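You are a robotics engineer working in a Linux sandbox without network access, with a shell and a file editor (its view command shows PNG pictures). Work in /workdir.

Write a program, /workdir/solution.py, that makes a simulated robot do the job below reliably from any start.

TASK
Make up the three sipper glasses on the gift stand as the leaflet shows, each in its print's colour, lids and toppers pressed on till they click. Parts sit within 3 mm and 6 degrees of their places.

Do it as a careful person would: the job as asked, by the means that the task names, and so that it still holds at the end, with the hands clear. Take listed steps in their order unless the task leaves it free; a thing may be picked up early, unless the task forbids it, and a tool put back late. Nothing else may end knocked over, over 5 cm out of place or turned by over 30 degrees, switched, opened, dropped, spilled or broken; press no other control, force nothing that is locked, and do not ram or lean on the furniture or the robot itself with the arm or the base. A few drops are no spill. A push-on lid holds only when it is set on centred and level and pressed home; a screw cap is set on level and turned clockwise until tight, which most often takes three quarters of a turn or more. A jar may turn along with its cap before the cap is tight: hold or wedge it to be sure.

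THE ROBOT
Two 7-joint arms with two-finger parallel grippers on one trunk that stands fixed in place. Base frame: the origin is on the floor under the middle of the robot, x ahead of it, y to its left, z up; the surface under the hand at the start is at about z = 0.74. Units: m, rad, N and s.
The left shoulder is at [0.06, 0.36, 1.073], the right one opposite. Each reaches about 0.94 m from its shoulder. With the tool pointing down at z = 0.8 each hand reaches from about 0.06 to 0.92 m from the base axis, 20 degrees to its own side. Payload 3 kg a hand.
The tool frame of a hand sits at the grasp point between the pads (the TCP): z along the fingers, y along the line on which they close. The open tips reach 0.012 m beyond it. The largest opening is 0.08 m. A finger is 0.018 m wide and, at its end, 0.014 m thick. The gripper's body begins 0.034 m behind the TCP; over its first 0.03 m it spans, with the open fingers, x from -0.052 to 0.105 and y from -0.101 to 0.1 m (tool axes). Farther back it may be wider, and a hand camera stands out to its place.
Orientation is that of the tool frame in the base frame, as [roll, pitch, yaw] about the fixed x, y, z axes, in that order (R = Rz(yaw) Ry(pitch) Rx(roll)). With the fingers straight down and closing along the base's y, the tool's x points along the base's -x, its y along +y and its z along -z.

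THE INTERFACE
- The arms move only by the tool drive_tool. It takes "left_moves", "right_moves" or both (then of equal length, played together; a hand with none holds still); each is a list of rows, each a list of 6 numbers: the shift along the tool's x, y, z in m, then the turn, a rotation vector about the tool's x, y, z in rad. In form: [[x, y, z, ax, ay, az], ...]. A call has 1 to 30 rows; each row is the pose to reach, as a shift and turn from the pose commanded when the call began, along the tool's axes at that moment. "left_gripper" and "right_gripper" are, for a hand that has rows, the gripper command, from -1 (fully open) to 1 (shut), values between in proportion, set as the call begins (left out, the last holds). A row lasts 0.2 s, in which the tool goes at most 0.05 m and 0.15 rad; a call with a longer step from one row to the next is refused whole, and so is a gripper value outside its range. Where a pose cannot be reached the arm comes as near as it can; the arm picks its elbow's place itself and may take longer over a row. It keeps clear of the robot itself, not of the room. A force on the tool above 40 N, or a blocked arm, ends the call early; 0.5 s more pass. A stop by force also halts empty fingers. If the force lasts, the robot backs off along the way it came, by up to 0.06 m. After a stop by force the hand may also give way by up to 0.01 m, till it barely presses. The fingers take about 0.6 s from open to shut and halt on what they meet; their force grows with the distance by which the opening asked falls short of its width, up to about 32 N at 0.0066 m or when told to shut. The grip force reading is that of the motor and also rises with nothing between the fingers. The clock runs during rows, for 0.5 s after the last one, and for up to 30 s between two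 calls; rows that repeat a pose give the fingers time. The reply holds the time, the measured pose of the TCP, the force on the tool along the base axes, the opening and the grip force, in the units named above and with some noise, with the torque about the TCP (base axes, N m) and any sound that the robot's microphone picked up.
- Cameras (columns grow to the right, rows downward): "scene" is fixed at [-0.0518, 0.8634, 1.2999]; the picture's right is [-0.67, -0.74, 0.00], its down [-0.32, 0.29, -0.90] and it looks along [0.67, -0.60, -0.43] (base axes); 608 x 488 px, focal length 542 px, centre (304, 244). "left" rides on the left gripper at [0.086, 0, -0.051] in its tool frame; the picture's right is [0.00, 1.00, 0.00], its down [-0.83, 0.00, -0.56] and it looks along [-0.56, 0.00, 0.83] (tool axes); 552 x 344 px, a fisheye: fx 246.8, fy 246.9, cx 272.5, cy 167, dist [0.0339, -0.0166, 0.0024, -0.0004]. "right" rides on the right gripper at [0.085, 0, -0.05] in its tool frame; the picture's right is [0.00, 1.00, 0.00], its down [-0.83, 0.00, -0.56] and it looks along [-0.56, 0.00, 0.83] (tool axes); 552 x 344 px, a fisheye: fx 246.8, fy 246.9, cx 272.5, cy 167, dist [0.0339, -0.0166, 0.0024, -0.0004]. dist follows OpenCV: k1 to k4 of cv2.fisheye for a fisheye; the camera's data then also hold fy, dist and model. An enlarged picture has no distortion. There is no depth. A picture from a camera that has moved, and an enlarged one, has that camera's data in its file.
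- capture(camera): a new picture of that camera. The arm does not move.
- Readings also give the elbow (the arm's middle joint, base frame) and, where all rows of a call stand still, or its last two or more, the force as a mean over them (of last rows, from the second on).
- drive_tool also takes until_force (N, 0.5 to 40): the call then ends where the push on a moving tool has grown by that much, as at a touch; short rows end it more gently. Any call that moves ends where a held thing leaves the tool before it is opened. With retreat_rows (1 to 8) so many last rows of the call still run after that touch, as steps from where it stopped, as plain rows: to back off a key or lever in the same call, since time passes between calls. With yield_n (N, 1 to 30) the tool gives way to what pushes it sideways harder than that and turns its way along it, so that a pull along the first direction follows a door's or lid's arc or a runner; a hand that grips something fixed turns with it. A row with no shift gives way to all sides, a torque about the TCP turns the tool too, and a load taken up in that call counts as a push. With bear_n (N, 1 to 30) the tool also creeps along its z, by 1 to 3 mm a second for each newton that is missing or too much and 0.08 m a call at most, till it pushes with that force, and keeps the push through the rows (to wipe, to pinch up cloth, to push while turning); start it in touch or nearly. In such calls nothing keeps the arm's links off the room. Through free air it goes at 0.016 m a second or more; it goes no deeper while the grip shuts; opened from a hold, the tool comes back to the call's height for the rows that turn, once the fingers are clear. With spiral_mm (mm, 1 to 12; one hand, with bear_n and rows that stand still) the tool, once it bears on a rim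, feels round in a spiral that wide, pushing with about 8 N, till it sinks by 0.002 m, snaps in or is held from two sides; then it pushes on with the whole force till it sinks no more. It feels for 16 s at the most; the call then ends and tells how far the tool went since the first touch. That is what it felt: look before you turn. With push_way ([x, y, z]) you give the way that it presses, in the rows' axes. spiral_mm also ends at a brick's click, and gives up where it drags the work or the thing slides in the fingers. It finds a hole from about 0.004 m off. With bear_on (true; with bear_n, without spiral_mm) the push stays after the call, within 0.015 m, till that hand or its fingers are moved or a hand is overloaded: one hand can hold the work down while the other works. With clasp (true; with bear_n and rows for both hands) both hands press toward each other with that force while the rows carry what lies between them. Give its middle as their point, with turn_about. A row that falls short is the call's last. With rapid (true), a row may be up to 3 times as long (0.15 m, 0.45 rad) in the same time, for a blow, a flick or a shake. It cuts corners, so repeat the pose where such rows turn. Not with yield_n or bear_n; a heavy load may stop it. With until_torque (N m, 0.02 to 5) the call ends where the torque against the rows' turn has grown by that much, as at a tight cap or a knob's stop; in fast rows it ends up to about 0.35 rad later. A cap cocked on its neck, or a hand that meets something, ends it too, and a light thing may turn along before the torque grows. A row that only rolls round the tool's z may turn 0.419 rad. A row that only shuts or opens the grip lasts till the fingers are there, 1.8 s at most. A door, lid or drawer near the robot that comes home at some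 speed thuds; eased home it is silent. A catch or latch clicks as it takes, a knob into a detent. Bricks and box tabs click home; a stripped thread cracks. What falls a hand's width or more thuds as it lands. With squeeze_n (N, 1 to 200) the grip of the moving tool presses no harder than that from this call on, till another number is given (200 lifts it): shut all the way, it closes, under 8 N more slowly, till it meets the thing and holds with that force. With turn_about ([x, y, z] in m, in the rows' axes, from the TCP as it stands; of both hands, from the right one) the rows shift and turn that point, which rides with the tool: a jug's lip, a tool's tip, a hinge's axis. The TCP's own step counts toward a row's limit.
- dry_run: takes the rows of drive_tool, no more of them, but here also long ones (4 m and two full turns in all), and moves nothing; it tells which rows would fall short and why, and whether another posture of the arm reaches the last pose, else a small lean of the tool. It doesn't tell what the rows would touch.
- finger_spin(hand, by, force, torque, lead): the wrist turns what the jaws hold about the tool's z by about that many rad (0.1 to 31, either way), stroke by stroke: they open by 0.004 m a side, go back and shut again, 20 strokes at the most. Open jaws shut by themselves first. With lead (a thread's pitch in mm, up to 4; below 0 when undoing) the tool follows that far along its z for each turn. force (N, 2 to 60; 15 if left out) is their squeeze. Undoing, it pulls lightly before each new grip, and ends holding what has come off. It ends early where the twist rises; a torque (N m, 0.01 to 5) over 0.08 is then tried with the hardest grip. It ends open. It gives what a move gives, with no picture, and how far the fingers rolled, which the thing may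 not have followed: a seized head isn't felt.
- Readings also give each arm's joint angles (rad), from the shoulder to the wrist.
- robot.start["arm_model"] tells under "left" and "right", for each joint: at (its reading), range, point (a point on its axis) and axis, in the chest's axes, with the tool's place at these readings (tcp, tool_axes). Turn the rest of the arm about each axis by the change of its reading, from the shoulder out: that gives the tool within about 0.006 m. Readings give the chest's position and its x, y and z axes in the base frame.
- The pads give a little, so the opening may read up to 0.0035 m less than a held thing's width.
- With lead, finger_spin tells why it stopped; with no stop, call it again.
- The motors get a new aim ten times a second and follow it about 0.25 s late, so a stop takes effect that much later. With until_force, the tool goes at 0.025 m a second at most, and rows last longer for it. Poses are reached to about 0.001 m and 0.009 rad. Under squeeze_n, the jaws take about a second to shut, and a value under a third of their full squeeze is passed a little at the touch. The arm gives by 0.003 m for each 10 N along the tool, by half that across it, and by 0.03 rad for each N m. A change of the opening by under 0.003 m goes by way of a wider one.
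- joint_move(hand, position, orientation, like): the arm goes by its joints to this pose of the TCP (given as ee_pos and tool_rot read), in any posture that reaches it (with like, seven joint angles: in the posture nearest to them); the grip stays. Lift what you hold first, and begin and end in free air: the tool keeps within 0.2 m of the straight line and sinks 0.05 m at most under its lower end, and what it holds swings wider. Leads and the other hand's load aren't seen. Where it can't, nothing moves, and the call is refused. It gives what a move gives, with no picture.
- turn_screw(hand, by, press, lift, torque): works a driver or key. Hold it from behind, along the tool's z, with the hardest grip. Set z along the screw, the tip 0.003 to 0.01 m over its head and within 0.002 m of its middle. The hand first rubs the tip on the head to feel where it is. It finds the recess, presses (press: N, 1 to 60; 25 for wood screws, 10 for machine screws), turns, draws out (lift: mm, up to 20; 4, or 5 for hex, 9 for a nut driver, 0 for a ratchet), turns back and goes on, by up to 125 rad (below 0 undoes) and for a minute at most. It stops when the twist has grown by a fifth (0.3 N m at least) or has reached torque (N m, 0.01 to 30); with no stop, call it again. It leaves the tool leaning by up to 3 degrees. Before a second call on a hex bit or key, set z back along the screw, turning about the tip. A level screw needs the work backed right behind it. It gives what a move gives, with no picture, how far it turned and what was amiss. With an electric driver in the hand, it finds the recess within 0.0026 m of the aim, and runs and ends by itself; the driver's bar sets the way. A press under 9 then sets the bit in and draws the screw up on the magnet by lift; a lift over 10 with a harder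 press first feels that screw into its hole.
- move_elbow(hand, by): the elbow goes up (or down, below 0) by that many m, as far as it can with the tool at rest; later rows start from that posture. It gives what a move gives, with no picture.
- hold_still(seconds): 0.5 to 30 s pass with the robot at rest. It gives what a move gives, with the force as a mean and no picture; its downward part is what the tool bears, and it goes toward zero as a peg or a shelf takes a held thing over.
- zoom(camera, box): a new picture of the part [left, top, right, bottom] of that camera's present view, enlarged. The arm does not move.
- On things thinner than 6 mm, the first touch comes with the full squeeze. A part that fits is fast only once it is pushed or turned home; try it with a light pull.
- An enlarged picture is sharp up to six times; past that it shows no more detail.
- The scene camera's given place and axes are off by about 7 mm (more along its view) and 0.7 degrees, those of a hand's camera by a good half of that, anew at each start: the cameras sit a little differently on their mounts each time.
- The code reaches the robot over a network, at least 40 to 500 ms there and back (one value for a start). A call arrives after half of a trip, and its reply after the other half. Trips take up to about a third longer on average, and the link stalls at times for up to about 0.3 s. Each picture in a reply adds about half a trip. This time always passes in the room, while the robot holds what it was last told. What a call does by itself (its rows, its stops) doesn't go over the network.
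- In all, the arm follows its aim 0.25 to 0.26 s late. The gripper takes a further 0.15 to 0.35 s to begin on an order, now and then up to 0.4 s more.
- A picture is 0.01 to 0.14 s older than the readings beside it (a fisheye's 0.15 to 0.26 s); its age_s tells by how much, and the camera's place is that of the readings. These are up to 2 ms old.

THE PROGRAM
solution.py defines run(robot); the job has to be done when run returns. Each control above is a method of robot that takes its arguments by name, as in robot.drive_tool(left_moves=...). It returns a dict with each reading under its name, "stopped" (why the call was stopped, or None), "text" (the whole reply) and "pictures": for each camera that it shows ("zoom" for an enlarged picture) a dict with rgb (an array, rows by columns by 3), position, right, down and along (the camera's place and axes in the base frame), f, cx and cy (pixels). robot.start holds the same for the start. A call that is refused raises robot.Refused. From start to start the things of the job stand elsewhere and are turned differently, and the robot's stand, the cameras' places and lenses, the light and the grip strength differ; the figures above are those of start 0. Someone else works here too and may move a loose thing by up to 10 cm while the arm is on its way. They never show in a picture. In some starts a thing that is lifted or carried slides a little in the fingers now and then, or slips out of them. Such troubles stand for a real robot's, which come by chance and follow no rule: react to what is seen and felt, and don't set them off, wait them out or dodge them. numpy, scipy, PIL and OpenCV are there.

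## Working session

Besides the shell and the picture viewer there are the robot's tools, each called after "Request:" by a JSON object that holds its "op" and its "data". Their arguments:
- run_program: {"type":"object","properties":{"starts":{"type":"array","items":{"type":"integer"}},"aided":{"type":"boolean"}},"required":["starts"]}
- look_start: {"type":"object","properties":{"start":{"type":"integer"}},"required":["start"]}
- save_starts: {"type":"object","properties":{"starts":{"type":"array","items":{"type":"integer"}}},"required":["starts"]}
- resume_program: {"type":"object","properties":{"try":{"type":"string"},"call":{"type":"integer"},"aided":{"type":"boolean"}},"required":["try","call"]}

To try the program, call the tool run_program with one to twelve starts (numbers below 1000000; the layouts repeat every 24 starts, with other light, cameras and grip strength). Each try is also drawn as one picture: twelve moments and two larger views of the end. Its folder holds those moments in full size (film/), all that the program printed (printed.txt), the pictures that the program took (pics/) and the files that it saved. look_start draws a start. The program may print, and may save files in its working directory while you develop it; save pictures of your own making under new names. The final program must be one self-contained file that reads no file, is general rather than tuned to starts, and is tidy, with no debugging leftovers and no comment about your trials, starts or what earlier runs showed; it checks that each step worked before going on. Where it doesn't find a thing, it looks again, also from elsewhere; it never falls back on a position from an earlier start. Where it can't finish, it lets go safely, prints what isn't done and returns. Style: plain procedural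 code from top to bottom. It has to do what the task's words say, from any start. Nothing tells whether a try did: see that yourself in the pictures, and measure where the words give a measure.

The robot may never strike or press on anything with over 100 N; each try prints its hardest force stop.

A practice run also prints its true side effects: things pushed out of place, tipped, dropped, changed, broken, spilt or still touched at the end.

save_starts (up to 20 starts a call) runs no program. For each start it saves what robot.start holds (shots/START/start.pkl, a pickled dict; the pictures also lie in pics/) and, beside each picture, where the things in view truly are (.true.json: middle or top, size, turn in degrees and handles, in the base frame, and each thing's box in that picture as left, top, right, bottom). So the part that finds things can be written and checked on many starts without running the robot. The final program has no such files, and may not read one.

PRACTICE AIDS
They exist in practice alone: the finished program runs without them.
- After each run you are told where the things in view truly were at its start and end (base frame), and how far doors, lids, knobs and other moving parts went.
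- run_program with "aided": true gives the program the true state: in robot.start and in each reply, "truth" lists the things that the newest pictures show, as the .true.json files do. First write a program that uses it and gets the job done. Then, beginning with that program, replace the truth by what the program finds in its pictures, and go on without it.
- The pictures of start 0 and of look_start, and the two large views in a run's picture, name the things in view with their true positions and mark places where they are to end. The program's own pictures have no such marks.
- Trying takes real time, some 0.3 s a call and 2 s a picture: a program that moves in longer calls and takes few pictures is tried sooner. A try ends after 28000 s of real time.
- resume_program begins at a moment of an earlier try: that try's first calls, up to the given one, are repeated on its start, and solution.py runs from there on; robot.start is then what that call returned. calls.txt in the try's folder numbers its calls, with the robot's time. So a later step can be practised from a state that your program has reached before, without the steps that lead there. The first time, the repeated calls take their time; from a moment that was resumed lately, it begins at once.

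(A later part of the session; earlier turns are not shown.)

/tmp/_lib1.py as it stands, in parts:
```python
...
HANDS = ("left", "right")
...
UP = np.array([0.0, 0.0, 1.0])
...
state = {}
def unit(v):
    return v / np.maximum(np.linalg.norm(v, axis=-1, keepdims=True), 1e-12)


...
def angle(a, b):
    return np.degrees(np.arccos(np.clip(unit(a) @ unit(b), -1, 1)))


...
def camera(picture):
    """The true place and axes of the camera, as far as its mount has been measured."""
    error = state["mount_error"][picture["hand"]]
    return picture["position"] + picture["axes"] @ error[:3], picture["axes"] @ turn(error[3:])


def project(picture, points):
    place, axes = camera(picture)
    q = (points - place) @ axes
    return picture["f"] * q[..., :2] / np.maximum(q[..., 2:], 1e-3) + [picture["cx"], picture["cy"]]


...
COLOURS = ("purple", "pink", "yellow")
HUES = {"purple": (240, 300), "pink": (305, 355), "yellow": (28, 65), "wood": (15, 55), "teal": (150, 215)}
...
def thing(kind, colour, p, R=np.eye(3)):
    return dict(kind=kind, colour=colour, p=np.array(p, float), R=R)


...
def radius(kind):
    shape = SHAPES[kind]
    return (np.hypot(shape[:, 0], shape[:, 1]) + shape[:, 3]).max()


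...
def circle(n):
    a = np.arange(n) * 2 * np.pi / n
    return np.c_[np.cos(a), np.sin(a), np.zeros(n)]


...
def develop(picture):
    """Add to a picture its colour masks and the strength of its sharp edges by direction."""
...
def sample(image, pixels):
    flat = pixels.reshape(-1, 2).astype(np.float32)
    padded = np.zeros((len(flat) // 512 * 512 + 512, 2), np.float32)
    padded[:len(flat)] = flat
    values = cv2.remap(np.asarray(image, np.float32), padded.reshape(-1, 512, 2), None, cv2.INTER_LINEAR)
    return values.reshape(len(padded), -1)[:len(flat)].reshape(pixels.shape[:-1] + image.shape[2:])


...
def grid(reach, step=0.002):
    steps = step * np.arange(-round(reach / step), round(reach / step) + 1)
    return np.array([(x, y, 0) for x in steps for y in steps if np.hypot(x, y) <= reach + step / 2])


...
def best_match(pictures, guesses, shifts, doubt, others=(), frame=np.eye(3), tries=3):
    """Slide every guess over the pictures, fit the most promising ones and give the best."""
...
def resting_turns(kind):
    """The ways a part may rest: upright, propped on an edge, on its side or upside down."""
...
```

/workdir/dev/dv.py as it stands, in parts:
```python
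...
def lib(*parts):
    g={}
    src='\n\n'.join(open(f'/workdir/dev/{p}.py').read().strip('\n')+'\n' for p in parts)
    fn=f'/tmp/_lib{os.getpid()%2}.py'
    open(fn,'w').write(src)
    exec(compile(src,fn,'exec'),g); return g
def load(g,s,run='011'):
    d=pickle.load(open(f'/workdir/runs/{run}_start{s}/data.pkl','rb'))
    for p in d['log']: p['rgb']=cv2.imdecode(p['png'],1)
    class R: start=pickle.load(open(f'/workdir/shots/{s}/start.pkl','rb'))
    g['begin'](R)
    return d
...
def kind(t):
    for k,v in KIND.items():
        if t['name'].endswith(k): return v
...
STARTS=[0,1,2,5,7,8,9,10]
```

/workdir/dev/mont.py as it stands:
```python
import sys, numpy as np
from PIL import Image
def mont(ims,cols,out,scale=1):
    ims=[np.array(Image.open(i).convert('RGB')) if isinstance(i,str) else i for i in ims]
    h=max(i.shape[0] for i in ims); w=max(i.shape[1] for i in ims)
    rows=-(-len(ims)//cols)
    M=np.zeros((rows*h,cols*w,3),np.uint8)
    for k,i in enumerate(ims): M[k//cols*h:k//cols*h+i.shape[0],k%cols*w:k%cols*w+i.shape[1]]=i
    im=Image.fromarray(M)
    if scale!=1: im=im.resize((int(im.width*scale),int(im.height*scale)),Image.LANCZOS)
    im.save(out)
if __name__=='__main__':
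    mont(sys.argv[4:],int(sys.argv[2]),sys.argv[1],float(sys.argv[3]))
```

View /tmp/m.png

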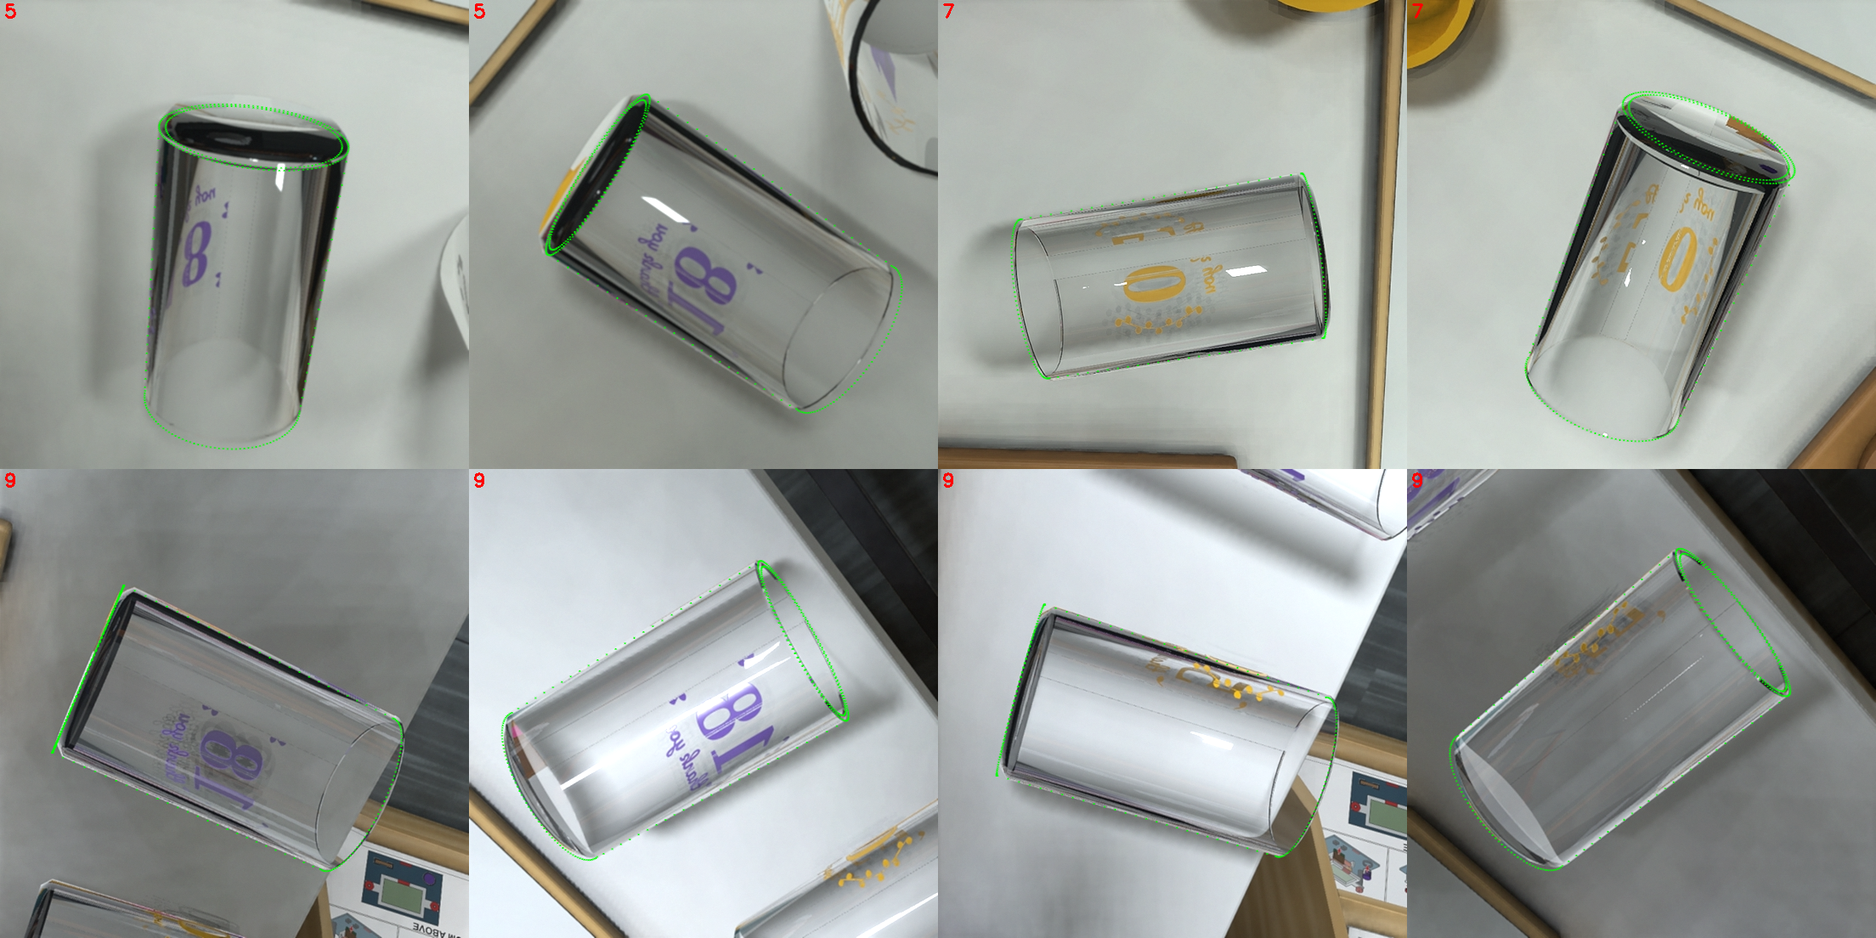

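View /tmp/m2.png

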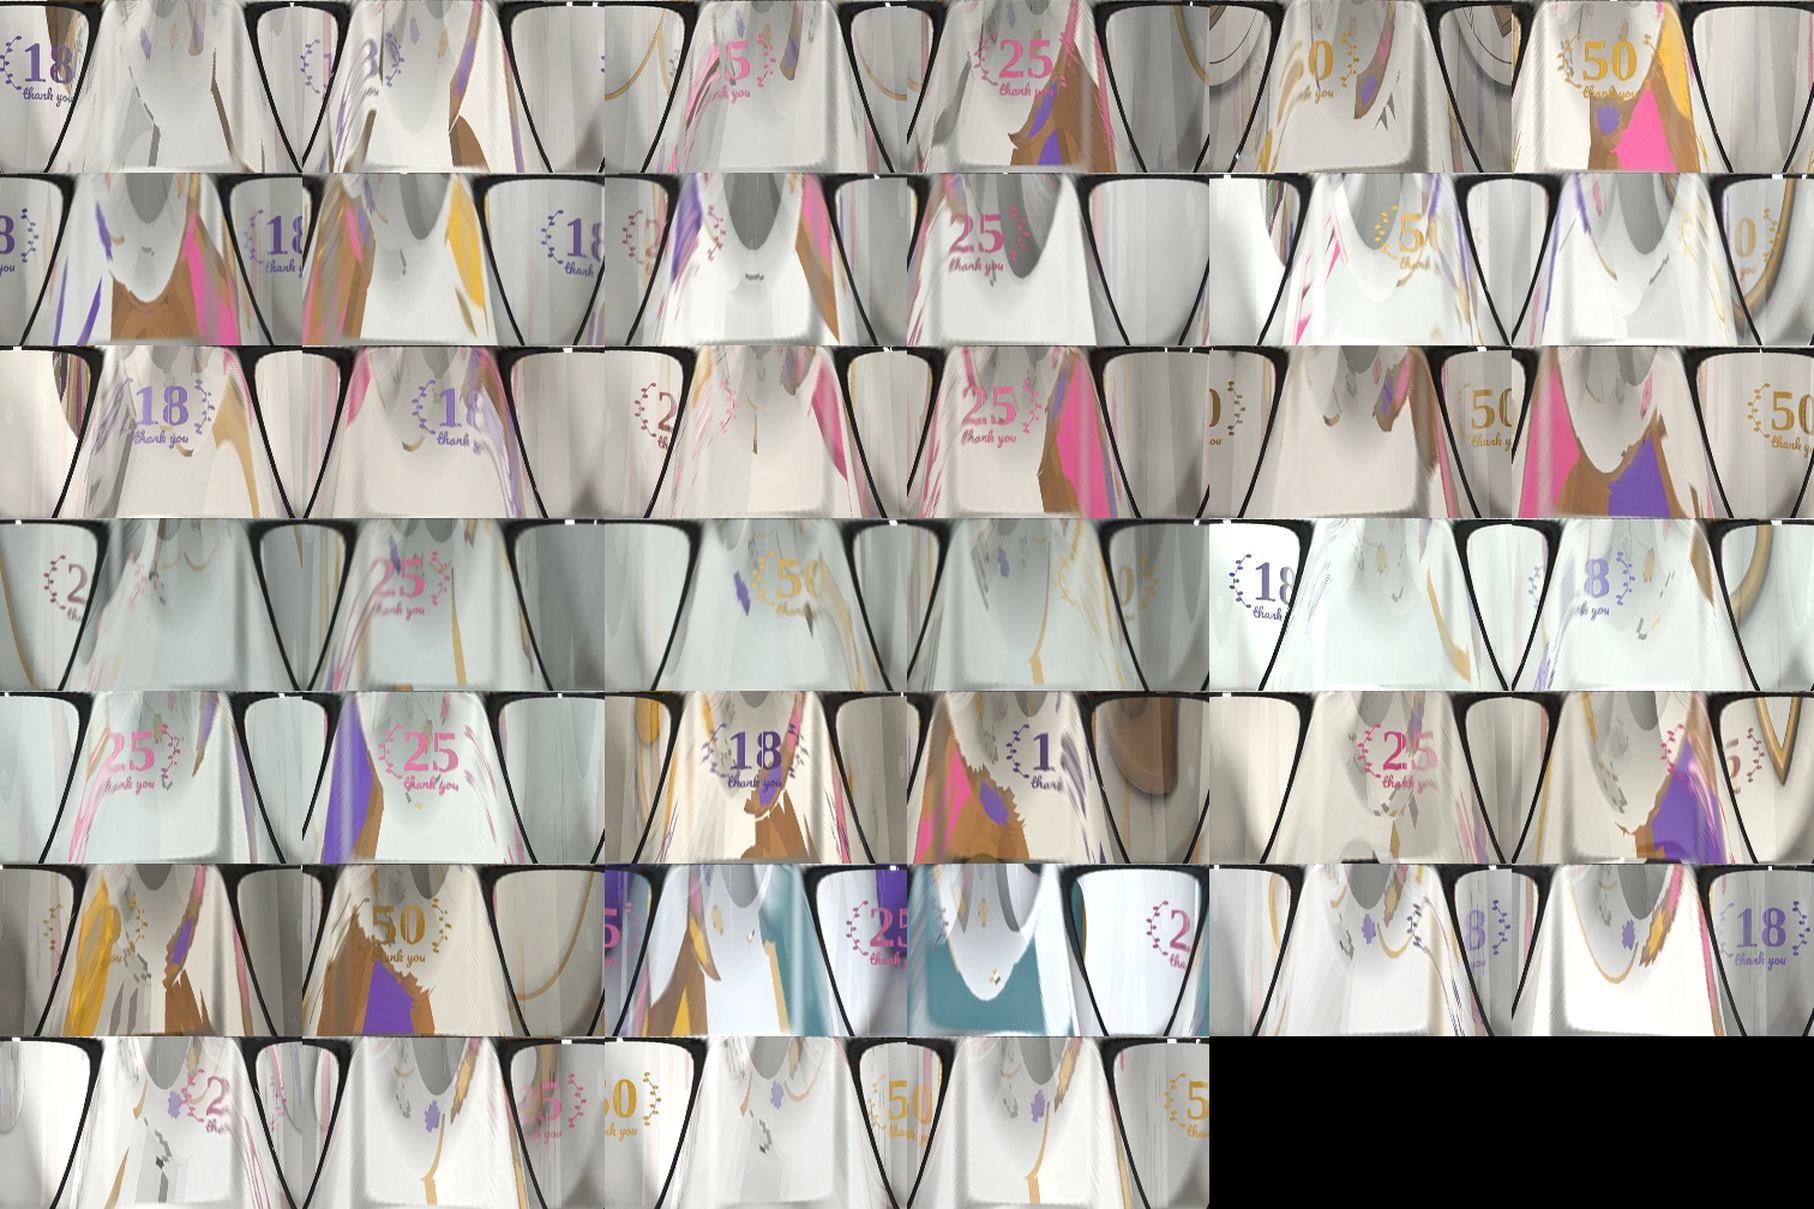

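```bash
cd /workdir; cat > /tmp/a.py <<'E'
from dv import *
g=lib('p1','p2','p3'); globals().update(g)
REF=pickle.load(open('dev/ref.pkl','rb'))
TRUE={0:[0,1,2]}
heights=np.arange(-.028,.0281,.0004); around=circle(392)
def ink(pics,r):
    P=r['p']+(radius('glass')*around+heights[:,None,None]*UP)@r['R'].T
    out=np.zeros((len(pics),3)+P.shape[:2])
    for i,p in enumerate(pics):
        px=project(p,P)
        facing=abs((unit(camera(p)[0]-P)*(around@r['R'].T)).sum(-1))>.2
        for j,c in enumerate(COLOURS):
            lo,hi=HUES[c]
            m=sample(np.clip((p['saturation']-.08)*5,0,1)*(p['hue']>lo)*(p['hue']<hi+5)*(p['value']>.08),px)
            bulk=np.max([cv2.morphologyEx(m,cv2.MORPH_OPEN,np.uint8(k)) for k in (np.ones((1,13)),np.ones((13,1)),np.eye(9),np.eye(9)[::-1])],0)
            out[i,j]=np.maximum(m-cv2.dilate(bulk,np.ones((3,3))),0)*facing
    return out
ims=[]
for s in STARTS:
    d=load(g,s)
    for hand in HANDS: state['mount_error'][hand]=REF[s,hand]
    for t in d['truth']:
        if kind(t)!='glass': continue
        pics=[develop(p) for p in d['log'] if p['tag']=='close' and p['thing']['centre']==t['centre']]
        gs=[thing('glass',None,t['centre'],R) for R in resting_turns('glass')[:37] if abs(angle(R[:,2],UP)-t['tilt'])<5]
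        r=best_match(pics,gs,grid(.003,.001),[2,2,1,3,3,3])
        I=ink(pics,r); S=I.sum(0)
        ev=np.array([[ndimage.uniform_filter1d(S[j][(f*heights>-.011)&(f*heights<.026)].sum(0),130,mode='wrap').max()*130 for j in range(3)] for f in (1,-1)])
        print(s,t['tilt'],ev.astype(int).tolist(),[int(x) for x in I.sum((2,3))[:,ev.max(0).argmax()]])
        ims.append(np.uint8(np.clip(np.dstack([S[1]+S[2],S[2],S[0]])[::-1]*255,0,255)))
mont(ims,3,'/tmp/m.png',1.3)
E
./py /tmp/a.py
```

```text
0 0 [[396, 51, 107], [225, 42, 95]] [246, 185]
0 0 [[11, 396, 101], [6, 346, 149]] [160, 332]
0 0 [[9, 22, 249], [9, 52, 183]] [202, 187]
1 0 [[434, 36, 61], [274, 32, 184]] [198, 242]
1 0 [[9, 332, 36], [9, 231, 43]] [196, 189]
1 0 [[13, 14, 222], [12, 7, 199]] [194, 119]
2 0 [[420, 12, 47], [301, 9, 69]] [228, 220]
2 0 [[1, 506, 41], [1, 330, 36]] [325, 293]
2 0 [[2, 61, 407], [0, 67, 247]] [296, 225]
5 90 [[122, 3, 119], [145, 17, 142]] [134, 204]
5 0 [[13, 361, 40], [0, 212, 79]] [172, 207]
5 0 [[3, 0, 252], [0, 0, 185]] [175, 193]
7 0 [[353, 0, 24], [180, 2, 22]] [202, 171]
7 0 [[3, 414, 63], [0, 298, 80]] [210, 261]
7 90 [[0, 27, 534], [0, 30, 561]] [610, 679]
8 0 [[299, 82, 604], [196, 141, 286]] [220, 746]
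8 0 [[4, 359, 113], [0, 238, 178]] [224, 184]
8 0 [[2, 82, 345], [1, 87, 295]] [394, 224]
9 90 [[240, 7, 26], [206, 15, 18]] [222, 251]
9 0 [[33, 407, 48], [35, 206, 72]] [215, 197]
9 90 [[25, 12, 383], [53, 28, 231]] [280, 151]
10 0 [[351, 4, 70], [221, 6, 67]] [149, 214]
10 0 [[10, 370, 122], [10, 215, 96]] [215, 191]
10 0 [[6, 15, 428], [6, 15, 248]] [363, 141]
```

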